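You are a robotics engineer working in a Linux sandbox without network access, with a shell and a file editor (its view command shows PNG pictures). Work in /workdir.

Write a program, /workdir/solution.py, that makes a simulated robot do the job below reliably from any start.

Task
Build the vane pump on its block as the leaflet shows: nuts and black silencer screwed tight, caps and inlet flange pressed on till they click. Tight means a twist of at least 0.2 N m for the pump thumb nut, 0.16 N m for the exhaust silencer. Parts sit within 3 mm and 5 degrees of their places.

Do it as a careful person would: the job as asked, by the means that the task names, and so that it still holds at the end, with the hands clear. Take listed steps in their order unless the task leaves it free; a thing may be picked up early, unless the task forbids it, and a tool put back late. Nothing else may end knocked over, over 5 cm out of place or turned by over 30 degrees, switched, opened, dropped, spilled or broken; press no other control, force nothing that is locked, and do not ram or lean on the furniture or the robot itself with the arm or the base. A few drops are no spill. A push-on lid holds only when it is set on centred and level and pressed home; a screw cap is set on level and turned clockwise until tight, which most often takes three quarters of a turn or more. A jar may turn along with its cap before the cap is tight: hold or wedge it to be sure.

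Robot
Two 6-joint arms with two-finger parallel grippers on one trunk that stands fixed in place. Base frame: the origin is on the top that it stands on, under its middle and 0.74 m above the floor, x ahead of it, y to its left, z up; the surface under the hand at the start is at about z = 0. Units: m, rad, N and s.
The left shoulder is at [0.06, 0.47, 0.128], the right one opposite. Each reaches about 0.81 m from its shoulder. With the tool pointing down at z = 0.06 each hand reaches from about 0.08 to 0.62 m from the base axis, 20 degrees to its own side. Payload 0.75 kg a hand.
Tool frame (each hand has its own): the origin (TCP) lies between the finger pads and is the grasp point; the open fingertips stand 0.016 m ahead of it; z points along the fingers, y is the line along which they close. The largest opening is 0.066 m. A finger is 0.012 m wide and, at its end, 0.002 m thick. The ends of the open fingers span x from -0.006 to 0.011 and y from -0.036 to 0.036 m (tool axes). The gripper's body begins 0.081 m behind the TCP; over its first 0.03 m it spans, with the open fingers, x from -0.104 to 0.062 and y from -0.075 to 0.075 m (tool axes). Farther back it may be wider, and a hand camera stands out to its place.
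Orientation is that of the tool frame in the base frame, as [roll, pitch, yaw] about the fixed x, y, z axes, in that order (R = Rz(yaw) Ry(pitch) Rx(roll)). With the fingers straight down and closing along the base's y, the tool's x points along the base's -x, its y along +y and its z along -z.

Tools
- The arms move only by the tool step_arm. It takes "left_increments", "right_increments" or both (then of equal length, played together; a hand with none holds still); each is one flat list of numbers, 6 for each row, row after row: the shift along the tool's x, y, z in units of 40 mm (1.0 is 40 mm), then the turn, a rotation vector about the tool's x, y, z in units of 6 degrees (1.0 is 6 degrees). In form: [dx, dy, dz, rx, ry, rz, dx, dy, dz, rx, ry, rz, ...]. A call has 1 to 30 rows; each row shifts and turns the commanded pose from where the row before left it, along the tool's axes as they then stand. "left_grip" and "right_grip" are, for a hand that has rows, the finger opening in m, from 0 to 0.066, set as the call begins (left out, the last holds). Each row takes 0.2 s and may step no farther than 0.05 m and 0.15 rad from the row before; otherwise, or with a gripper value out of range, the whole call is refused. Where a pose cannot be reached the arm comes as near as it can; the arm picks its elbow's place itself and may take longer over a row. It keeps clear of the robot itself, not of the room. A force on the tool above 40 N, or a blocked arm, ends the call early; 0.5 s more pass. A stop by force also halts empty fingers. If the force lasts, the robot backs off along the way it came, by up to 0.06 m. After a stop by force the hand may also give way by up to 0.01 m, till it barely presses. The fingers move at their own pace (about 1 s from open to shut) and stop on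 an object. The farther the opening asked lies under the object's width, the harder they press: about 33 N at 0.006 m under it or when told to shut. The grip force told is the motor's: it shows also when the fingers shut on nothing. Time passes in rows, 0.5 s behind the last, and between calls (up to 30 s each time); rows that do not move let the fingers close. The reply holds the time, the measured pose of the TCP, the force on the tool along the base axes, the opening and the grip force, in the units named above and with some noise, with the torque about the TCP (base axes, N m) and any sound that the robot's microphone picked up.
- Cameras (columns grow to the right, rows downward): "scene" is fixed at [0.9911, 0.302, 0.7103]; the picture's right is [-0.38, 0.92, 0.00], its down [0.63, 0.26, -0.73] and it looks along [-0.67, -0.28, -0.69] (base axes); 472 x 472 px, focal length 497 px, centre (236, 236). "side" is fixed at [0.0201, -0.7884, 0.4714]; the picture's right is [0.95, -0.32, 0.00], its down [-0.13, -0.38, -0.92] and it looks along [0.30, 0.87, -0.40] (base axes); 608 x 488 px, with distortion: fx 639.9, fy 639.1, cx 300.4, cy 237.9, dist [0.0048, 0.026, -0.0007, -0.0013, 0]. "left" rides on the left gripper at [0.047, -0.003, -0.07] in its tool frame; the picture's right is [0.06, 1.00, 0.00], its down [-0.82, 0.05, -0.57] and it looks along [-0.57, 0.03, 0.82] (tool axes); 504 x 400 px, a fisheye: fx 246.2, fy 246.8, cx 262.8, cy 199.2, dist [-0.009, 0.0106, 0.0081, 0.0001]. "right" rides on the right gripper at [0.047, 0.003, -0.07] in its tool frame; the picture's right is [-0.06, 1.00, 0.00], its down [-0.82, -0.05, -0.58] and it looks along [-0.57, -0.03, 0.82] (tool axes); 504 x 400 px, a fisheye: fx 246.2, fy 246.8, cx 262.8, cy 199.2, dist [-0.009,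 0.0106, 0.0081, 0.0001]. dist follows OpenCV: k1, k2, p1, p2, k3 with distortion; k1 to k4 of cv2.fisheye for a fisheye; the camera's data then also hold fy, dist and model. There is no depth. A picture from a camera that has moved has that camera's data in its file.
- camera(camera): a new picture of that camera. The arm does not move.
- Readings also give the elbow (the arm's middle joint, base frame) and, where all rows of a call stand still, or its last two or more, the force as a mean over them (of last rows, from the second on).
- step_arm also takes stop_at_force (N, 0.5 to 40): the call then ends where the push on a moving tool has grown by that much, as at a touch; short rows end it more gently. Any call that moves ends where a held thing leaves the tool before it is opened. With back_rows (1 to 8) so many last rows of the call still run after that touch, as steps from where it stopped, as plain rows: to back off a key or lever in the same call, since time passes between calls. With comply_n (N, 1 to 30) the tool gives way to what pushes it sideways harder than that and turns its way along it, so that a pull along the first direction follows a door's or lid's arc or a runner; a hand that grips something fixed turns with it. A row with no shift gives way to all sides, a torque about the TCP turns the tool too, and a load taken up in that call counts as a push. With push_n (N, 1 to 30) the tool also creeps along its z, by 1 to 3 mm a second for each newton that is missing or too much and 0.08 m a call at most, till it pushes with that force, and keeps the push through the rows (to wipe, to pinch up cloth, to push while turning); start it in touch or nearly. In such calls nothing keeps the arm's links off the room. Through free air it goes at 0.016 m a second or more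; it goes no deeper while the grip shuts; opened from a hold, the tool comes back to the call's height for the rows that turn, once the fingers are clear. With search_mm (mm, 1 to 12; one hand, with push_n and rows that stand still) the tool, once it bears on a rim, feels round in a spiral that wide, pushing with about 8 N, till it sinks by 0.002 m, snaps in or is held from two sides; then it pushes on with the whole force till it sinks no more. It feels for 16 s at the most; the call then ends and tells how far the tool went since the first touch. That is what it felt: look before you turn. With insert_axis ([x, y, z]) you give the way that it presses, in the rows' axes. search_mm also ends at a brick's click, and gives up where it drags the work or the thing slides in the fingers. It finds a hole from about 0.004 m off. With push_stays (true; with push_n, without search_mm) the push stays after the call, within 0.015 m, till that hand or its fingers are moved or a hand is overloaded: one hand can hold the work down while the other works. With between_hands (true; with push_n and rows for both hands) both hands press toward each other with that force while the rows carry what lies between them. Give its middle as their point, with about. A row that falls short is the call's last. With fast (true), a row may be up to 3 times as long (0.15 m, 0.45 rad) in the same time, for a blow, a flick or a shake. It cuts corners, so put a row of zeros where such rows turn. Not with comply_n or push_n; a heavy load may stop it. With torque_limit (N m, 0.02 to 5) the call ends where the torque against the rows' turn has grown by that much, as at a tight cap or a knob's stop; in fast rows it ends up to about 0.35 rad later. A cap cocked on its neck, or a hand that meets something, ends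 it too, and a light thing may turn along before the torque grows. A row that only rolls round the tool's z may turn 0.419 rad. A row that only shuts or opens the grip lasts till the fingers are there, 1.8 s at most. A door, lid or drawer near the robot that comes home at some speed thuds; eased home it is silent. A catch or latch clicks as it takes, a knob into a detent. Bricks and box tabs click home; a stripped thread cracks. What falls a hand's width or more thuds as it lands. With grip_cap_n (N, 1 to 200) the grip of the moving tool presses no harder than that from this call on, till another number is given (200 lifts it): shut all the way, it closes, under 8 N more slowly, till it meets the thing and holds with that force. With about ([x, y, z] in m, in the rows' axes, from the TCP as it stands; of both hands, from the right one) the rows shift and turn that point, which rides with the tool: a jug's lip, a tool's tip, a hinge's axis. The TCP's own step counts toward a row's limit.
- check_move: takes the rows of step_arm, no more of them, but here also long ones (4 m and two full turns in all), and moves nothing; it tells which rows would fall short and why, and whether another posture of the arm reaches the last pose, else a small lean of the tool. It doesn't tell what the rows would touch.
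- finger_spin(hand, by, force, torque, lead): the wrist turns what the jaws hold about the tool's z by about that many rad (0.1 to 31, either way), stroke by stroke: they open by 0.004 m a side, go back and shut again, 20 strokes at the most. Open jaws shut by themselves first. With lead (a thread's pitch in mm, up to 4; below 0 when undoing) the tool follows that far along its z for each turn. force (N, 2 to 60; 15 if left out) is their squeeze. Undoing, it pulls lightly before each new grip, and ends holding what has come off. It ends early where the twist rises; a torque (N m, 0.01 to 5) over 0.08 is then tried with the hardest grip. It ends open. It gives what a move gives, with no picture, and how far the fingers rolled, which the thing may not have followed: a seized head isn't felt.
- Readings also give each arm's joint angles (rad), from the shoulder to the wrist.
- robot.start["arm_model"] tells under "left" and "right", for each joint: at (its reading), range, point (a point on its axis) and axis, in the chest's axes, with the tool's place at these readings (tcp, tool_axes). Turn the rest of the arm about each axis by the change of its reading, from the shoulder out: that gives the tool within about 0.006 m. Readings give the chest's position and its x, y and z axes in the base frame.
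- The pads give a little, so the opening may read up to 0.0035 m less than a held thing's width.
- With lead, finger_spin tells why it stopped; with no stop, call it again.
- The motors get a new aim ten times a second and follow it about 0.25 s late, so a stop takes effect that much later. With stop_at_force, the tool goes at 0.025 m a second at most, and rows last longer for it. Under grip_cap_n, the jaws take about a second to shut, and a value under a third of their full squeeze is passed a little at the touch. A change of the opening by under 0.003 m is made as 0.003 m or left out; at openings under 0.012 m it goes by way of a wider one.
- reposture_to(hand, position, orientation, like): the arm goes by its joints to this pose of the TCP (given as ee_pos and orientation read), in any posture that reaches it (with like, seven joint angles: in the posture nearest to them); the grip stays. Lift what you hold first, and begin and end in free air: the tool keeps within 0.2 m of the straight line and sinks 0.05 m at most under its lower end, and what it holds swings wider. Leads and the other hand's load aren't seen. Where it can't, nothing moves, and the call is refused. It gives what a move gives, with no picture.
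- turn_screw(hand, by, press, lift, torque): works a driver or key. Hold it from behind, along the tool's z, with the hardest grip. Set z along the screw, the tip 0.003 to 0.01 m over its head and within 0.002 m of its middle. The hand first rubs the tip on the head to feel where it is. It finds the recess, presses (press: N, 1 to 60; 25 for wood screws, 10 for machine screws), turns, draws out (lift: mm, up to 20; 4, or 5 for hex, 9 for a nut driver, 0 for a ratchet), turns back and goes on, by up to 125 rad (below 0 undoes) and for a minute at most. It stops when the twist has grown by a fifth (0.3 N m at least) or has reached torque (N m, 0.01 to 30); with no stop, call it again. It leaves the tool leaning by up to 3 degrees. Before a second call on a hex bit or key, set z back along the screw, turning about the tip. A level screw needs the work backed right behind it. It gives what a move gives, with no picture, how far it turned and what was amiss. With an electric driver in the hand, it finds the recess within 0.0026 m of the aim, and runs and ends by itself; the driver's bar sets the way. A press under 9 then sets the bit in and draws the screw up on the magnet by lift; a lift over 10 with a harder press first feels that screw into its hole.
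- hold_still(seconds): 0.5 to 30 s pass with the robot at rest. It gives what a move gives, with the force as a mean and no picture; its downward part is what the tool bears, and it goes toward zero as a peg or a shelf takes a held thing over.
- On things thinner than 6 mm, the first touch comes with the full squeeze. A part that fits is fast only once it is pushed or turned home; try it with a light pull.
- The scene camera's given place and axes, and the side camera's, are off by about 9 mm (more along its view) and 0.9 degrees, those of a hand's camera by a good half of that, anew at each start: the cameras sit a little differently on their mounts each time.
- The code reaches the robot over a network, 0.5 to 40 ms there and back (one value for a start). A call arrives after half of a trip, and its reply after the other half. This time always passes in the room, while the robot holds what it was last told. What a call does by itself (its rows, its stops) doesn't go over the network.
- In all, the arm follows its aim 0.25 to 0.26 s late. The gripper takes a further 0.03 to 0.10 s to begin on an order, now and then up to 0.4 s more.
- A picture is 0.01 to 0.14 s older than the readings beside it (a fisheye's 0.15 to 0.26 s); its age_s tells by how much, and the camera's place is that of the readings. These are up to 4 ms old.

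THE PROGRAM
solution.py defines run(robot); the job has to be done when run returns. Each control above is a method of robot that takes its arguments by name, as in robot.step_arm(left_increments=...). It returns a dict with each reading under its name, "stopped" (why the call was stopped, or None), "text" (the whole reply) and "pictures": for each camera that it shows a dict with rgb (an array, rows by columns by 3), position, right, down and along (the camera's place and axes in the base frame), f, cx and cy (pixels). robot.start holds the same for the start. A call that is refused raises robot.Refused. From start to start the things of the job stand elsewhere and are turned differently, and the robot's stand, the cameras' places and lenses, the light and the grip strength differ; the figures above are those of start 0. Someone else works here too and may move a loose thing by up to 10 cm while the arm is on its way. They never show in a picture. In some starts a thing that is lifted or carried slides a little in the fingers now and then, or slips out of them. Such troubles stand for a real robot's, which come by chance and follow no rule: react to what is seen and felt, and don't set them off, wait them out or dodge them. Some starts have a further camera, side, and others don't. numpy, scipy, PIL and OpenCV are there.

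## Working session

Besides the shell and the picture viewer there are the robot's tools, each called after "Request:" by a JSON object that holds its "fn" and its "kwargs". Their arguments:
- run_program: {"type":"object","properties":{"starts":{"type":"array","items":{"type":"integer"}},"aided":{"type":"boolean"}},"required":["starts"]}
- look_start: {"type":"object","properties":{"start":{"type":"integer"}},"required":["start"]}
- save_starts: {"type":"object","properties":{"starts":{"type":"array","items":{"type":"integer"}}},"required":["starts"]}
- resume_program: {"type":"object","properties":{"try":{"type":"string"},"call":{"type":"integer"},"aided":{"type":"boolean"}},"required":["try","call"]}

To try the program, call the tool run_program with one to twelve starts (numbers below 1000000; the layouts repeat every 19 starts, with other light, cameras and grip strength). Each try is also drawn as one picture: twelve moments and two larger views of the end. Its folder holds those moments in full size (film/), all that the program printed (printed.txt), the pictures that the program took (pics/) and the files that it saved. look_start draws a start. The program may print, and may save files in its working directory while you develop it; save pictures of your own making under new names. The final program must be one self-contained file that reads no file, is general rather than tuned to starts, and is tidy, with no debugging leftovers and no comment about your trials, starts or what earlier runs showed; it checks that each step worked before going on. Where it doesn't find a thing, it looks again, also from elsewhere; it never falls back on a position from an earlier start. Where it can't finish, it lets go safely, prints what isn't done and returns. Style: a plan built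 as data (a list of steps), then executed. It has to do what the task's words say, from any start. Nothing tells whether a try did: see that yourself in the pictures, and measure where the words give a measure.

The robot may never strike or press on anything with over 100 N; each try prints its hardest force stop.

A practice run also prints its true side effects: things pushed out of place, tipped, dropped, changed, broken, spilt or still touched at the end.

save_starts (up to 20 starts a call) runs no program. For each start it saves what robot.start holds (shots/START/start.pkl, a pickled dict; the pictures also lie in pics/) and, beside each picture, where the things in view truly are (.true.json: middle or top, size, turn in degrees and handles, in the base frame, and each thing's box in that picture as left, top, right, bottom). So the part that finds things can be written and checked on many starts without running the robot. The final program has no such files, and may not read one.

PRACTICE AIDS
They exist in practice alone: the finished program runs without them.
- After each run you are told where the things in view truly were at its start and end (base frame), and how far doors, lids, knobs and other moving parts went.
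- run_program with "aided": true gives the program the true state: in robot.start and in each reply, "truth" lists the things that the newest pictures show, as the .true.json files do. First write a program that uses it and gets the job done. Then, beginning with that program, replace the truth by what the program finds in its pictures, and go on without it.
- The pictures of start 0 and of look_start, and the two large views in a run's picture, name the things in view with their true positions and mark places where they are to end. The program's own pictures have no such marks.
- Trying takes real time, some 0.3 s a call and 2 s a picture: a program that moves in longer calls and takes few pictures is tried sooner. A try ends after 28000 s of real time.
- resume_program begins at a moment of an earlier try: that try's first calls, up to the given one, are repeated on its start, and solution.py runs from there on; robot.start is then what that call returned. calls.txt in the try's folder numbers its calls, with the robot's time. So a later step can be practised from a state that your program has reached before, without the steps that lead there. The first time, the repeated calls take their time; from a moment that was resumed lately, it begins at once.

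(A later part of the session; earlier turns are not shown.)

```bash
cd /workdir; cat src/d_*.py src/e_*.py
```

```text
# ---------------------------------------------------------------- the arms

SHOULDER = np.array([0.06, 0.47, 0.128])
UPPER_ARM, ELBOW_OFFSET, FOREARM, HAND = 0.3, 0.05955, 0.3, 0.1998
LOWEST = np.array([-2.2, -1.7, 0.45, -2.0, 0.25, -3.0])
HIGHEST = np.array([2.9, 1.15, 2.95, 2.0, 2.15, 3.0])
ROW = np.r_[[0.04] * 3, [6 * DEG] * 3]


class Trouble(Exception):
    """Something went wrong that a new attempt may mend."""


class Moved(Trouble):
    """A part isn't where it was when the grasp was planned."""


class Chain:
    """The six joints of one arm, as drawn."""

    def __init__(self, side):
        self.sign = -1 if side == "left" else 1
        self.shoulder = SHOULDER * [1, -self.sign, 1]

    def links(self, q):
        """The tool's pose, and a point on each joint's axis with that axis."""
        s = self.sign
        waist = about_z(s * q[0])
        upper = waist @ about_y(q[1])
        fore = upper @ about_y(q[2])
        rolled = fore @ about_z(s * q[3])
        T = np.eye(4)
        T[:3, :3] = rolled @ about_y(q[4]) @ about_z(s * q[5])
        elbow = self.shoulder + upper @ [ELBOW_OFFSET, 0, UPPER_ARM]
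        wrist = elbow + fore[:, 2] * FOREARM
        T[:3, 3] = wrist + T[:3, 2] * HAND
        points = np.array([self.shoulder, self.shoulder, elbow, wrist, wrist, wrist])
        return T, points, np.array([(0, 0, s), waist[:, 1], waist[:, 1], s * fore[:, 2], rolled[:, 1], s * T[:3, 2]])

    def tool(self, q):
        return self.links(q)[0]

    def screws(self, q):
        """The twist of each joint about the base's origin, as columns."""
        _, points, axes = self.links(q)
        return np.c_[np.cross(points, axes), axes].T

    def joints(self, T):
        """The joint angles for a pose of the tool (stretched out if it lies too far)."""
        wrist = T[:3, 3] - T[:3, 2] * HAND - self.shoulder
        azimuth, radius = np.arctan2(wrist[1], wrist[0]), np.hypot(wrist[0], wrist[1])
        upper, slant = np.hypot(ELBOW_OFFSET, UPPER_ARM), np.arctan2(ELBOW_OFFSET, UPPER_ARM)
        bend = np.arccos(np.clip((wrist @ wrist - upper ** 2 - FOREARM ** 2) / (2 * upper * FOREARM), -1, 1))
        lean = np.arctan2(radius, wrist[2]) - np.arctan2(FOREARM * np.sin(bend), upper + FOREARM * np.cos(bend))
        M = (about_z(azimuth) @ about_y(lean + bend)).T @ T[:3, :3]
        return np.array([self.sign * azimuth, lean - slant, bend + slant, self.sign * np.arctan2(M[1, 2], M[0, 2]),
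                         np.arccos(np.clip(M[2, 2], -1, 1)), self.sign * np.arctan2(M[2, 1], -M[2, 0])])

    @staticmethod
    def levers(q):
        """How far the wrist stands out from the shoulder and from the elbow."""
        fore = FOREARM * np.sin(q[1] + q[2])
        return np.array([UPPER_ARM * np.sin(q[1]) + ELBOW_OFFSET * np.cos(q[1]) + fore, fore])


class Arm:
    """One arm. Joint angles are those that the motors read; poses are true ones, by way of
    `errors`: six joint offsets, two link flexes, the base's twist and the fingers' twist."""
    ERROR_SPREAD = np.r_[[0.015] * 3, [0.05] * 3, [0.015] * 2, [0.002] * 3, [0.004] * 3, [0.0003] * 3, [0.003] * 3]
    PLAY = np.array([0.0007, 0.0008, 0.001, 0.0015, 0.0015, 0.002])
    FLEX = np.array([0.0015, 0.002, 0.002, 0.007, 0.005, 0.012])

    def __init__(self, robot, side):
        self.robot, self.side, self.chain = robot, side, Chain(side)
        self.errors = np.zeros(20)
        self.mount = MOUNTS[side]
        self.held, self.stopped, self.sounds = None, None, ""
        self.read(robot.start)
        self.aim, self.drive, self.sag = self.q, np.zeros(6), np.zeros(6)

    def listen(self, reply):
        self.sounds += str(reply.get("heard", ""))
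        return reply

    def read(self, reply):
        T = np.eye(4)
        T[:3, :3] = Rotation.from_euler("xyz", reply[self.side + "_orientation"]).as_matrix()
        T[:3, 3] = reply[self.side + "_ee_pos"]
        self.q = self.chain.joints(T)
        self.gap, self.squeeze = reply[self.side + "_finger_gap"], reply[self.side + "_finger_force"]
        self.torque = T[:3, 2] @ reply[self.side + "_torque"]
        self.posture = list(reply[self.side + "_joint angles"])
        self.force = np.array(reply[self.side + "_ft_force"]) #DEV
        return self.listen(reply)

    # Between readings and true poses

    def offsets(self, q):
        return self.errors[:6] + np.r_[0, self.errors[6:8] * self.chain.levers(q), 0, 0, 0]

    def frames(self):
        return pose(self.errors[8:11], self.errors[11:14]), pose(self.errors[14:17], self.errors[17:20])

    def tool(self, q=None):
        q = self.q if q is None else q
        base, tips = self.frames()
        return base @ self.chain.tool(q + self.offsets(q)) @ tips

    def joints(self, T):
        base, tips = self.frames()
        true = self.chain.joints(inv(base) @ T @ inv(tips))
        return true - self.offsets(true - self.offsets(true))

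    def reaches(self, T):
        q = self.joints(T)
        return (q > LOWEST).all() and (q < HIGHEST).all()

    def error_rates(self, q):
        """How each of the errors moves the hand, as twists about the base's origin."""
        screws = self.chain.screws(q + self.offsets(q))
        return np.c_[screws, screws[:, 1:3] * self.chain.levers(q), np.eye(6), adjoint(self.tool(q))]

    # Moving against the joints' friction

    def friction(self, q):
        return np.array([3.0, 6 + 32 * self.chain.levers(q)[0], 9.5, 3.5, 4.5, 3.5]) * 0.001

    def command(self, q, drive):
        """The aim that holds the joints at q, each one about to slip the way of its drive (-1 to 1)."""
        weight = np.array([0, 63 * self.chain.levers(q)[0] - 6, 7, -1, 0.5, 0]) * 0.001
        return q - weight - self.sag + drive * self.friction(q)

    def rows(self, aims, stride, turn):
        rows, q, T = [], self.aim, self.chain.tool(self.aim)
        for aim in aims:
            step = twist(inv(T) @ self.chain.tool(aim))
            count = int(max(norm(step[:3]) / stride, norm(step[3:]) / turn, np.abs(aim - q).max() / turn)) + 1
            for share in np.arange(1, count + 1) / count:
                between = q + (aim - q) * share
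                T, before = self.chain.tool(between), T
                rows.append((twist(inv(before) @ T) / ROW, between))
            q = aim
        return rows

    def send(self, aims, grip=None, stride=0.042, turn=0.13, **options):
        """Step through these aims. Tells whether the arm went all the way."""
        rows = self.rows(aims, stride, turn)
        if turn > 0.14:
            options["fast"] = True
        if grip is not None:
            options[self.side + "_grip"] = float(np.clip(grip, 0, FULL_GAP))
        for first in range(0, len(rows), 30):
            batch = rows[first:first + 30]
            options[self.side + "_increments"] = [float(x) for row, _ in batch for x in row]
            reply = self.read(self.robot.step_arm(**options))
            self.stopped = reply["stopped"] or ("out of reach" if "out of reach" in reply["text"] else None)
            if self.stopped:
                trace('STOP',self.stopped[:90],self.force,self.q) #DEV
                self.restart()
                return False
            self.aim = batch[-1][1]
        return True

    def allows(self, path):
        """Whether the robot would follow these joint angles without meeting its own body."""
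        end = self.tool(path[-1])
        leeway = [self.joints(shift(x, y, -0.01) @ end) for x in (-0.006, 0.006) for y in (-0.006, 0.006)]
        aims = [self.command(q, 0) for q in path[::-len(path) // 24][::-1] + leeway]
        poses = [self.chain.tool(q) for q in (self.aim, *aims)]
        rows = [twist(inv(a) @ b) / ROW for a, b in zip(poses, poses[1:])]
        return "body" not in self.robot.check_move(**{self.side + "_increments": np.ravel(rows).tolist()})["text"]

    def follow(self, path, relax=True, **options):
        """Move along these joint angles, taking up the friction before each joint turns back."""
        aims, q, drive = [], self.q, self.drive
        for goal in path:
            turned = np.clip(drive + (goal - q) / 0.002, -1, 1)
            if np.abs(turned - drive).max() > 0.5:
                aims.append(self.command(q, turned))
            aims.append(self.command(goal, turned))
            q, drive = goal, turned
        if relax:
            aims += [aims[-1]] * 3 + [self.command(q, 0)]
        start = self.q
        if not self.send(aims, **options):
            return False
        self.drive = np.zeros(6) if relax else drive
        self.sag += 0.3 * relax * np.clip(self.q - q, -0.01, 0.01) * (np.abs(q - start) > 0.01)
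        return True

    def line(self, T, step=0.012):
        """Joint angles along the straight way from the tool's pose to T."""
        start = self.tool()
        way = twist(inv(start) @ T)
        count = int(max(norm(way[:3]) / step, norm(way[3:]) / 0.1)) + 1
        shares = np.arange(1, count + 1) / count
        return [self.joints(start @ pose(way[:3] * share, way[3:] * share)) for share in shares]

    def grip(self, gap, **options):
        """Set the fingers' opening (0 to squeeze), and wait for them."""
        for _ in range(3):
            self.send([self.aim] * 2, grip=gap, **options)
            if abs(self.gap - gap) < 0.003 if gap else self.squeeze > 10:
                break

    def relax(self):
        """Stop pushing on whatever the tool touches."""
        self.drive = np.zeros(6)
        self.send([self.command(self.q, 0)])

    def restart(self):
        """Give the arm a known aim that holds it where it is; after a stop the robot has set its own."""
        aim, self.aim, self.drive = self.command(self.q, 0), self.q, np.zeros(6)
        T = self.chain.tool(aim)
        with suppress(self.robot.Refused):
            self.read(self.robot.reposture_to(hand=self.side, position=T[:3, 3].tolist(), like=self.posture,
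                                              orientation=Rotation.from_matrix(T[:3, :3]).as_euler("xyz").tolist()))
            self.aim = aim

    def part(self):
        """The pose of the part in the hand; `held` has it in the tool's frame."""
        return self.tool() @ self.held.T

    def grips(self):
        width = self.held.grip.width
        return max(width - 0.006, 0.0012) < self.gap < width + 0.003 and "left the tool" not in str(self.stopped)

    def check_grip(self):
        if self.held and not self.grips():
            raise Trouble(f"the {self.held.kind.name} isn't between the fingers")

    def clicked(self):
        """Whether a catch was heard to take, and not to come free since."""
        return max(self.sounds.rfind("snap"), self.sounds.rfind("click")) > self.sounds.rfind("pop")

    def picture(self):
        return self.listen(self.robot.camera(camera=self.side))["pictures"][self.side]

    def view(self, picture, q=None):
        tool = self.tool(q)
        view = View(picture, tool @ self.mount)
        view.screens = bodies(fingers(round(self.gap / MM)), tool)
        return view

    def find_mount(self, pictures):
        """Where the camera sits on the hand, from the fingers' edges in pictures with this opening."""
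        views, shape = [View(p, MOUNTS[self.side]) for p in pictures], finger_edges(self.gap)
        spread = [0.005] * 3 + [0.006] * 3
        starts = [np.eye(4)] + [pose(sign * 0.006 * axis) for axis in np.eye(3) for sign in (1, -1)]
        fit = max((fit_shape(views, shape, np.eye(4), spread, (20, 12, 6, 3, 2), start) for start in starts),
                  key=lambda fit: fit.support)
        self.mount = inv(fit.T) @ MOUNTS[self.side]


class Calibration:
    """The block's place and the arms' errors, solved from pictures of the block."""

    def __init__(self, arms, block):
        self.arms, self.block = arms, block
        self.covariance = None

    def solve(self, sightings, rounds=4):
        prior = np.r_[Arm.ERROR_SPREAD, Arm.ERROR_SPREAD, 0.1, 0.1, 0.5] ** -2.0
        floor = np.diag(np.r_[[0.2 * MM] * 3, [0.08 * DEG] * 3] ** 2)
        for _ in range(rounds):
            information = np.diag(prior)
            pull = -prior * np.r_[self.arms[0].errors, self.arms[1].errors, 0, 0, 0]
            to_block = adjoint(inv(self.block))
            for arm, q, view, fit in sightings:
                miss = twist(inv(self.block) @ arm.tool(q) @ arm.mount @ inv(view.T) @ fit.T)
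                own = to_block @ arm.error_rates(q)
                weight = np.linalg.inv(2 * fit.covariance + floor + (own[:, :6] * Arm.PLAY ** 2) @ own[:, :6].T)
                weight /= 1 + miss @ weight @ miss / 12
                rates = np.zeros((6, 43))
                rates[:, 20 * self.arms.index(arm):][:, :20] = own
                rates[[0, 1, 5], [40, 41, 42]] = -1
                information += rates.T @ weight @ rates
                pull -= rates.T @ weight @ miss
            self.covariance = np.linalg.inv(information)
            step = self.covariance @ pull
            for index, arm in enumerate(self.arms):
                arm.errors = arm.errors + step[20 * index:][:20]
            self.block = self.block @ shift(*step[40:42]) @ turn_z(step[42])

    def doubt(self, arm, q):
        """The covariance of the block's pose as this arm's camera should see it from these joint angles."""
        own = adjoint(inv(self.block)) @ arm.error_rates(q)
        rates = np.zeros((6, 43))
        rates[:, 20 * self.arms.index(arm):][:, :20] = own
        rates[[0, 1, 5], [40, 41, 42]] = -1
        return (2 * rates @ self.covariance @ rates.T + (own[:, :6] * Arm.FLEX ** 2) @ own[:, :6].T
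                + np.diag(np.r_[[0.5 * MM] * 3, [0.1 * DEG] * 3] ** 2))


# ---------------------------------------------------------------- finding things on the table

SIGHT = 0.6


class Chart:
    """A view drawn to scale onto level planes, in a square round a centre, for matching outlines."""
    LEVEL = 0.006

    def __init__(self, view, centre, size, cell):
        self.view, self.cell, self.spectra = view, cell, {}
        self.count = fft.next_fast_len(int(size / cell))
        steps = (np.arange(self.count) - self.count // 2) * cell
        self.grid = np.stack(np.meshgrid(centre[0] + steps, centre[1] + steps, indexing="ij"), -1)

    def spectrum(self, level):
        """The transform of the edges on one level: their clearness, turned by twice their angle."""
        if level not in self.spectra:
            points = np.dstack([self.grid, np.full(self.grid.shape[:2], level * self.LEVEL)])
            coarse = points[::4, ::4].reshape(-1, 3)
            seen = self.view.sees(coarse) & (norm(coarse - self.view.T[:3, 3]) < SIGHT)
            seen = cv2.resize(seen.reshape(len(points[::4]), -1).astype(np.float32), points.shape[:2]) > 0.9
            image = np.log(np.maximum(self.view.sample(self.view.project(points)), 0) + 30)
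            slope = (cv2.Sobel(image, -1, 0, 1) + 1j * cv2.Sobel(image, -1, 1, 0)) / 8
            field = (slope ** 2).mean(-1) / ((np.abs(slope) ** 2).mean(-1) + Edges.FAINT ** 2) * seen
            self.spectra[level] = fft.fft2(gaussian_filter(field, 0.7).astype(np.complex64))
        return self.spectra[level]

    def matches(self, shape, rest, period, keep):
        """The best poses of a shape that rests like this and may be turned any way."""
        points, tangents, _, _, seen = visible_edges(shape, apply(inv(rest), (0, 0, 5.0)))
        points, tangents = apply(rest, points[seen]), tangents[seen] @ rest[:3, :3].T
        places, ways = points[:, 0] + 1j * points[:, 1], -(tangents[:, 0] + 1j * tangents[:, 1]) ** 2
        levels = np.round(points[:, 2] / self.LEVEL).astype(int)
        main = [level for level in set(levels) if np.abs(ways[levels == level]).sum() > 0.08 * np.abs(ways).sum()]
        turns = int(period * np.abs(places).max() / (2.2 * self.cell)) + 1
        yaws, scores = np.arange(turns) * period / turns, []
        for yaw in yaws:
            total = 0
            for level in main:
                at = places[levels == level] * np.exp(1j * yaw) / self.cell
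                stencil = np.zeros((self.count, self.count), np.complex64)
                np.add.at(stencil, (np.round(at.real).astype(int), np.round(at.imag).astype(int)),
                          ways[levels == level] * np.exp(2j * yaw))
                total = total + self.spectrum(level) * fft.fft2(stencil).conj()
            scores.append(fft.ifft2(total).real / np.abs(ways).sum())
        best, turn = np.max(scores, 0), np.argmax(scores, 0)
        peaks = np.argwhere((best == maximum_filter(best, 9)) & (best > 0.15))
        peaks = sorted(map(tuple, peaks), key=lambda at: -best[at])[:keep]
        return [(best[at], shift(*self.grid[at]) @ turn_z(yaws[turn[at]]) @ rest) for at in peaks]


def table_spread(T, along, up, tilt, turn):
    """The covariance, in a thing's own axes, of such doubts about its place on the table."""
    to_own = adjoint(inv(T) @ shift(*T[:2, 3]))
    return to_own @ np.diag(np.array([along, along, up, tilt, tilt, turn]) ** 2) @ to_own.T


def best_fit(view, shape, guess, covariance, tries, reaches=(12, 6, 3, 2)):
    """The best of several fits that begin round about the guess."""
    starts = np.random.default_rng(0).multivariate_normal(np.zeros(6), covariance, tries) * 0.6
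    starts[0] = 0
    return max((fit_shape([view], shape, guess, covariance, reaches, guess @ pose(w[:3], w[3:])) for w in starts),
               key=lambda fit: fit.support)
```

```bash
cd /workdir; cat src/f_*.py src/g_*.py
```

```text
class Thing:
    """Something of a kind that stands at T, or is held there with a grip."""

    def __init__(self, kind, T, grip=None):
        self.kind, self.T, self.grip = kind, T, grip

    def middle(self):
        return apply(self.T, self.kind.solid.middle)


def tint_fits(view, kind, T, height=0):
    """Whether the picture has the kind's colour where such a thing, from this height up, would stand."""
    points = apply(T, kind.solid.points[kind.solid.points[:, 2] >= height])
    points = points[view.sees(points, 0)]
    if len(points) < 3:
        return False
    mask = np.zeros(view.rgb.shape[:2], np.uint8)
    cv2.fillConvexPoly(mask, cv2.convexHull(view.project(points).round().astype(np.int32)), 1)
    inner = cv2.erode(mask, np.ones((3, 3), np.uint8))
    around = cv2.dilate(mask, np.ones((21, 21), np.uint8)) > cv2.dilate(mask, np.ones((7, 7), np.uint8))
    own, table = (np.percentile(view.image[where], share, 0) + 10
                  for where, share in (((inner if inner.any() else mask) > 0, 50), (around, 60)))
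    red, green, blue = np.log(own / table)
    tint = np.array([red - green, blue - green, (red + green + blue) / 3])
    return (tint > kind.tint[0]).all() and (tint < kind.tint[1]).all()


def weigh(views, kind, T, along, up, tilt, turn):
    """Fit a part to all views at once. Each view scores on its own, as its camera may be a little off."""
    T = fit_shape(views, kind.shape, T, table_spread(T, along, up, tilt, turn), (8, 5, 3, 2)).T
    doubt = table_spread(T, 0.0012, 0.0006, 0.005, 0.01)
    fits = [fit_shape([view], kind.shape, T, doubt, (2, 2)) for view in views[:5]]
    return Fit(T, np.mean([fit.score for fit in fits]), sum(fit.support for fit in fits))


def merit(fit):
    return fit.score ** 3 * fit.support


class Bench:
    """What is known of the table: fixtures, loose parts, and parts that are built in."""

    def __init__(self, block):
        self.block = Thing(BLOCK, block)
        self.fixtures = [self.block, Thing(BACK_WALL, block), Thing(GREASE_BOX, block), Thing(TRUNK, np.eye(4)),
                         *[Thing(ARM_FOOT, shift(SHOULDER[0], side * SHOULDER[1])) for side in (1, -1)]]
        self.loose = [Thing(kind, block @ shift(RACK_X * MM, y * MM, RACK_FOOT * MM)) for kind, y in RACKED]
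        self.built, self.ruled_out = [], []

    def things(self, but=None):
        return [thing for thing in self.fixtures + self.loose + self.built if thing is not but]

    def build_in(self, part):
        """Plates and stators become part of the block's shape, which then has more edges to go by."""
        if part.kind.period > np.pi:
            T = inv(self.block.T) @ part.T
            self.block.kind = Kind("block", self.block.kind.shape + [prism.placed(T) for prism in part.kind.shape])
        else:
            self.built.append(part)

    def room(self, solid, T, but=None):
        """The least gap between a solid at T and the things on the table."""
        back = inv(T)
        return min(solid.apart(thing.kind.solid, back @ thing.T) for thing in self.things(but))

    def taken(self, points, but=None):
        return any(thing.kind.solid.distance(apply(inv(thing.T), points)) < 0 for thing in self.things(but))

    def floor(self, point):
        """The height of what lies under a point: the table, the rack or the block."""
        local = apply(inv(self.block.T), point)
        return max([0, *(prism.z1 for prism in self.block.kind.shape if prism.solid and prism.z1 < local[2] + 0.003
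                         and (Prism.DIRECTIONS @ local[:2] < prism.support).all())])

    def screened(self, view, kind, T, but=None):
        """The view, knowing of the things that may hide something of this kind at T."""
        view, eye = copy.copy(view), view.T[:3, 3]
        way = apply(T, kind.solid.middle) - eye
        for thing in self.things(but):
            share = np.clip((thing.middle() - eye) @ way / (way @ way), 0, 1)
            if norm(eye + share * way - thing.middle()) < thing.kind.solid.radius + share * kind.solid.radius:
                view.screens = view.screens + bodies(thing.kind.shape, thing.T)
        return view

    def showing(self, views, kind, T, but=None):
        """The views, nearest first, in which most of such a thing would show."""
        near = sorted((view for view in views if norm(view.T[:3, 3] - T[:3, 3]) < SIGHT),
                      key=lambda view: norm(view.T[:3, 3] - T[:3, 3]))
        screened = (self.screened(view, kind, T, but) for view in near)
        return [view for view in screened if Edges(view, kind.shape, T, 1).share > 0.6]

    def judge(self, views, kind, T, leaning):
        """How well the views bear out a thing of this kind near T: its height, colour and edges."""
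        views = self.showing(views, kind, T)[:8]
        free = weigh(views, kind, T, 0.01, 0.01, 0.2 if leaning else 0.005, 0.06) if views else None
        if (not views or abs(free.T[2, 3] - T[2, 3]) > (0.02 if leaning else 0.006)
                or self.taken(apply(free.T, [kind.solid.middle]))
                or np.mean([tint_fits(view, kind, free.T) for view in views[:4]]) < 0.5):
            return Fit(T)
        if not leaning:
            free.T = fit_shape(views, kind.shape, T, table_spread(T, 0.01, 0.0005, 0.005, 0.06), (3, 2), free.T).T
        return free

    def lifted(self, view, kind, T, highest):
        """T, slid toward the camera till it lies on the known things and not in them; None if that is too far."""
        ray = view.T[:3, 3] - T[:3, 3]
        places = (shift(*ray * rise / ray[2]) @ T for rise in np.arange(0, highest + MM, 0.003))
        return next((T for T in places if self.room(kind.solid, T) > (-0.003 if highest else -0.008)), None)

    def candidates(self, view, kind, rest, highest, leaning):
        """Places in a view that look like a part lying this way, on the table or on something low."""
        if view.chart is None:
            foot = view.on_level(view.centre - (0, 0.3 * view.focal[1]), 0)
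            view.chart = Chart(view, view.T[:3, 3] + np.clip(foot - view.T[:3, 3], -0.2, 0.2),
                               np.clip(2 * view.T[2, 3], 0.3, 0.7), np.clip(view.T[2, 3] / 150, 0.001, 0.0022))
        upright = abs(rest[2, 2]) > 0.9
        turns = [0, 180] if kind.period > np.pi else [0] if upright else [0, 90, 180, 270]
        doubts = (0.005, 0.005, 0.2, 0.15) if leaning else (0.005, 0.001, 0.005, 0.15)
        matches = view.chart.matches(kind.shape, rest, kind.period if upright else 2 * np.pi, 40)
        places = (self.lifted(view, kind, T, highest) for _, T in matches if tint_fits(view, kind, T))
        places = (T for T in places if T is not None and self.showing([view], kind, T)
                  and not any(thing.kind is kind and norm(thing.middle() - Thing(kind, T).middle()) < 0.012
                              for thing in self.ruled_out))
        for place in islice(places, 6 if highest else 4):
            seen = self.screened(view, kind, place)
            for turn in (turn_z(turn * DEG) for turn in turns):
                T = place @ (turn if leaning else inv(rest) @ turn @ rest)
                fit = fit_shape([seen], kind.shape, T, table_spread(T, *doubts), (7, 4, 2))
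                if fit.score > 0.4 and tint_fits(seen, kind, fit.T):
                    yield fit.T

    def search(self, views, kind, fallen=False):
        """The best fit of a further part of this kind. A fallen one may lie any way, and on other things."""
        best = Fit(None)
        ways = [(rest, False) for rest in kind.rests] + [(rest, True) for rest in kind.leans]
        for view, (rest, leaning) in product(views, ways if fallen else ways[:1]):
            fits = [self.judge(views, kind, T, leaning)
                    for T in self.candidates(view, kind, rest, 0.04 * fallen, leaning)]
            best = max([best, *(fit for fit in fits if fit.score > (0.42 if fallen else 0.5))], key=merit)
            if best.score > 0.68:
                break
        return best

    def identify(self, views, part):
        """How a part lies, from close views: of all ways to rest on a level, else at any height and slant."""
        kind, middle = part.kind, part.middle()
        views = [self.screened(view, kind, part.T, part) for view in views]
        ways = [turn_z(yaw) @ rest for rest in kind.rests
                for yaw in np.arange(0, (kind.period or 0.1) if abs(rest[2, 2]) > 0.9 else 6.28, 20 * DEG)]
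        best = max((weigh(views, kind, shift(*middle[:2], level) @ T, 0.005, 0.0006, 0.005, 0.2)
                    for T in ways for level in {0, self.floor(middle)}), key=merit)
        if best.score < 0.72:
            ways = [shift(*middle - apply(T, kind.solid.middle)) @ T for T in ways] + [part.T, part.T @ turn_z(np.pi)]
            free = max((weigh(views, kind, T, 0.005, 0.005, 0.25, 0.2) for T in ways), key=merit)
            best = free if merit(free) > 1.5 * merit(best) else best
        return best

    def find_leaflet(self, views):
        """Fit the leaflet's stand, which faces the robot from behind the block."""
        views = sorted(views, key=lambda view: -view.sees(apply(self.block.T @ shift(0.2), LEAFLET.solid.points)).sum())
        guesses = [self.block.T @ shift(0.21, y) for y in np.arange(-0.2, 0.21, 0.025)]
        fits = [fit_shape(views[:5], LEAFLET.shape, T, table_spread(T, 0.03, 0.001, 0.003, 0.08), (20, 12, 6, 3))
                for T in guesses]
        self.fixtures.append(Thing(LEAFLET, max(fits, key=lambda fit: fit.support).T))


# ---------------------------------------------------------------- choosing grips and ways

CRUISE = 0.19
STEEPEST = 58
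PAD = shift(0.0033, 0, 0.011)
Grasp = namedtuple("Grasp", "cost tool grip gap")
Leg = namedtuple("Leg", "arm take give target")


def lean(yaw, pitch=0):
    """The tool pointing down, turned by yaw and then tipped towards its camera (degrees)."""
    return turn_z(yaw * DEG) @ turn_y(-pitch * DEG) @ DOWN


def slant(tool):
    return np.arccos(np.clip(-tool[2, 2], -1, 1))


def raised(T, by):
    return shift(z=by) @ T


def backed(tool, by):
    """The tool drawn up and back, but not along the line on which its fingers close."""
    return shift(*by * unit((0, 0, 1) - tool[2, 1] * tool[:3, 1])) @ tool


def at_height(T, z):
    return raised(T, z - T[2, 3])


def swung(T, axis, angle):
    """A pose turned about the upright through a point."""
    return shift(*axis[:2]) @ turn_z(angle) @ shift(*-axis[:2]) @ T


def tips(tool):
    return apply(tool, FINGER_CORNERS[0][:4] * MM)


def tips_on(point, tool):
    """The tool, turned as it is, with the middle between its fingertips on a point."""
    return shift(*point - apply(tool, (PAD[0, 3], 0, 0.016))) @ tool


@lru_cache(None)
def holds(kind, grip):
    """The poses of the tool in a part's frame for this grip. In each, the fingertips
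    stay off the table however the part may lie."""
    found = []
    upwards = [np.array([0, 0, 1.0])] + [rest[2, :3] * (s, s, 1) for rest in kind.rests for s in (1, -1)]
    pitches = [0] if grip.endwise and not kind.period else np.r_[-4, 4, np.arange(-180, 180, 7.5)]
    pitches = [pitch for pitch in pitches if abs(pitch) < 35 or not grip.hooked]
    for yaw, pitch, roll in product(grip.sides, pitches, (90, -90) if grip.endwise else (0,)):
        G = shift(*grip.middle) @ turn_x(roll * DEG) @ lean(yaw, pitch) @ inv(PAD) @ shift(-grip.aside)
        for up in upwards:
            if abs(up @ G[:3, 1]) < 0.1 and up @ G[:3, 2] < -np.cos(STEEPEST * DEG):
                heights = kind.solid.points @ up
                floor = heights.min() + min(2.5 * MM, np.ptp(heights) / 3)
                G = shift(*up * max(floor - (tips(G) @ up).min(), 0)) @ G
        if grip.hooked or hand(round(grip.width / MM) + 3).apart(kind.solid, inv(G)) > 0:
            found.append(G)
    return found


def strain(arm, tool):
    """What a pose costs for slant, stretch and nearness to the joints' ends (inf if out of reach)."""
    q = arm.joints(tool)
    if (q < LOWEST).any() or (q > HIGHEST).any():
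        return np.inf
    return (0.3 * (slant(tool) / (35 * DEG)) ** 2 + 3 * max(1 - q[2], 0) ** 2 + 0.1 * q[3] ** 2
            + 0.01 * q[5] ** 2 + 2 * max(abs(q[5]) - 2.5, 0) ** 2 + 3 * max(q[4] - 1.9, 0, 0.5 - q[4]) ** 2)


def in_reach(arm, tool):
    """The pose, tipped outward as little as is needed to reach it with a bent elbow."""
    outward = unit((tool[:3, 3] - arm.chain.shoulder) * [1, 1, 0])
    for angle in np.arange(0, 45, 2.5) * DEG:
        tipped = pose(tool[:3, 3], np.cross(outward, (0, 0, angle))) @ shift(*-tool[:3, 3]) @ tool
        if arm.joints(tipped)[2] > 0.7:
            return tipped
    return tool


def column(arm, T, top):
    """Joint angles straight up from T to the height of `top`."""
    heights = np.linspace(T[2, 3], top[2, 3], int(abs(top[2, 3] - T[2, 3]) / 0.03) + 2)[1:]
    return [arm.joints(in_reach(arm, at_height(T, z))) for z in heights if z > T[2, 3]]


class Router:
    """Chooses the arm, the grip and, where one grip won't do, stops on the table on a part's way."""
    LEG = 1.0

    def __init__(self, bench, arms):
        self.bench, self.arms = bench, arms
        self.barred = []

    def room(self, tool, gap, but=None, leeway=0):
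        """The least gap between the hand and anything else, as if all but the table gave way by `leeway`."""
        solid = hand(round(gap / MM))
        return min(self.bench.room(solid, tool, but) + leeway, 2 * lowest(solid, tool))

    def grasp(self, arm, grip, tool, but=None, leeway=0):
        """The cost of coming down to this pose, and the opening to do it with."""
        back = backed(tool, 0.05)
        above = [backed(tool, 0.02), in_reach(arm, back), in_reach(arm, at_height(back, CRUISE))]
        best = Grasp(np.inf, tool, grip, 0)
        if not all(arm.reaches(T) for T in above) or not arm.reaches(raised(tool, 0.025)):
            return best
        worry = sum(weight for other, T, weight in self.barred
                    if other is arm and norm(twist(inv(T) @ tool) / ROW) < 1.5)
        shut = self.room(tool, grip.width, but, leeway)
        for extra, gap in zip((0, 0.15, 1.5), grip.openings) if shut > MM else ():
            if worry + extra + 0.15 > best.cost:
                break
            room = min(shut, self.room(tool, gap, but, leeway))
            if room > MM:
                room = min(room, *(self.room(T, gap, but, leeway) for T in above))
            if room > MM and worry + extra + (2.5 * MM / room) ** 2 < best.cost:
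                best = Grasp(worry + extra + (2.5 * MM / room) ** 2, tool, grip, gap)
        return best

    def options(self, part, T, grips, steepest=STEEPEST, leeway=0):
        """For each arm and hold, the best grasp of the part if it were at T."""
        kind, found = part.kind, {}
        spins = [turn_z(a) for a in np.arange(0, 6.28, kind.period or 15 * DEG)]
        for index, (grip, G) in enumerate((grip, G) for grip in grips for G in holds(kind, grip)):
            tools = [tool for tool in (T @ spin @ G for spin in spins)
                     if abs(tool[2, 1]) < (0.75 if kind.period or leeway else 0.15) and slant(tool) < steepest * DEG]
            for arm in self.arms:
                best = Grasp(8.0, None, grip, 0)
                costs = [strain(arm, tool) + 0.4 * (slant(tool) / (steepest * DEG)) ** 2 + 8 * tool[2, 1] ** 2
                         for tool in tools]
                for cost, tool in sorted(zip(costs, tools), key=lambda pair: pair[0]):
                    if cost + 0.05 > best.cost:
                        break
                    grasp = self.grasp(arm, grip, tool, part, leeway)
                    best = min(best, grasp._replace(cost=cost + grasp.cost), key=lambda grasp: grasp.cost)
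                if best.tool is not None:
                    found[arm, index] = best
        return found

    def stops(self, part, rests):
        """Poses for a part, in these rests, on free spots of the table that are handy for both arms."""
        kind, spots = part.kind, []
        probe = Solid([Prism(circle(kind.solid.radius / MM + 25, step=6), 0, 60)])
        grid = [(x, y) for x in np.arange(0.12, 0.5, 0.02) for y in np.arange(-0.4, 0.41, 0.02)]
        for spot in sorted(grid, key=lambda spot: np.hypot(spot[0] - SHOULDER[0], abs(spot[1]) + SHOULDER[1])):
            if (len(spots) < 8 and all(norm(np.subtract(spot, other)) > 0.09 for other in spots)
                    and self.bench.room(probe, shift(*spot), part) > 0):
                spots.append(spot)
        return [shift(*spot) @ turn_z(yaw) @ rest for spot in spots for rest in rests
                for yaw in np.arange(0, (kind.period or 0.1) if abs(rest[2, 2]) > 0.9 else 6.28, 45 * DEG)]

    def leg(self, taking, giving, target):
        """The cheapest leg that joins these options, with its cost."""
        shared = [(self.LEG + taking[key].cost + giving[key].cost, Leg(key[0], taking[key], giving[key], target))
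                  for key in taking if key in giving]
        return min(shared, key=lambda pair: pair[0], default=(np.inf, None))

    def route(self, part, target, steepest):
        """The legs that take a part to the target, to be held there at no more than this slant."""
        kind = part.kind
        start, goal = self.options(part, part.T, kind.grips), self.options(part, target, kind.grips[:1], steepest)
        if not start or not goal:
            return None
        cost, last = self.leg(start, goal, target)
        best = (cost, [last] if last else None)
        if cost < 2 * self.LEG + 1:
            return best[1]
        rests = [rest for rest in kind.rests if rest[2, 2] > (0.9 if part.T[2, 2] > 0.9 else -0.9)]
        stops = [(T, self.options(part, T, kind.grips)) for T in self.stops(part, rests)]
        reached = [(0.0, [], start)]
        for _ in range(3):
            further = []
            for T, options in stops:
                ways = [(so_far, legs, *self.leg(taking, options, T)) for so_far, legs, taking in reached]
                so_far, legs, cost, leg = min(ways, key=lambda way: way[0] + way[2], default=(np.inf, 0, 0, 0))
                if so_far + cost + self.LEG < best[0]:
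                    further.append((so_far + cost, legs + [leg], options))
                    rest, last = self.leg(options, goal, target)
                    if so_far + cost + rest < best[0]:
                        best = (so_far + cost + rest, legs + [leg, last])
            reached = further
        return best[1]

    def lift(self, part, leeway=0):
        """The best way to just pick a part up, as a leg that ends anywhere."""
        options = self.options(part, part.T, [*part.kind.grips, *part.kind.spares], leeway=leeway)
        arm, index = min(options, key=lambda key: options[key].cost, default=(None, None))
        return arm and Leg(arm, options[arm, index], None, None)

    def hinders(self, other, part):
        """Whether the fingers could get at the part if this other one were gone."""
        self.bench.loose.remove(other)
        freed = self.options(part, part.T, part.kind.grips)
        self.bench.loose.append(other)
        return bool(freed)

    def unblock(self, part):
        """What to put elsewhere when a part has no route, and its leg: a neighbour that is in the way,
        else the part itself, if need be with the fingers brushing what is beside it."""
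        neighbours = sorted(self.bench.loose, key=lambda other: norm(other.middle() - part.middle()))[1:4]
        hemmed_in = not self.options(part, part.T, part.kind.grips)
        tries = [(other, 0) for other in neighbours if hemmed_in and self.hinders(other, part)]
        for thing, leeway in tries + [(part, 0), (part, 0.0015), (part, 0.003)]:
            leg = self.lift(thing, leeway)
            if leg:
                return thing, leg
        return part, None
```

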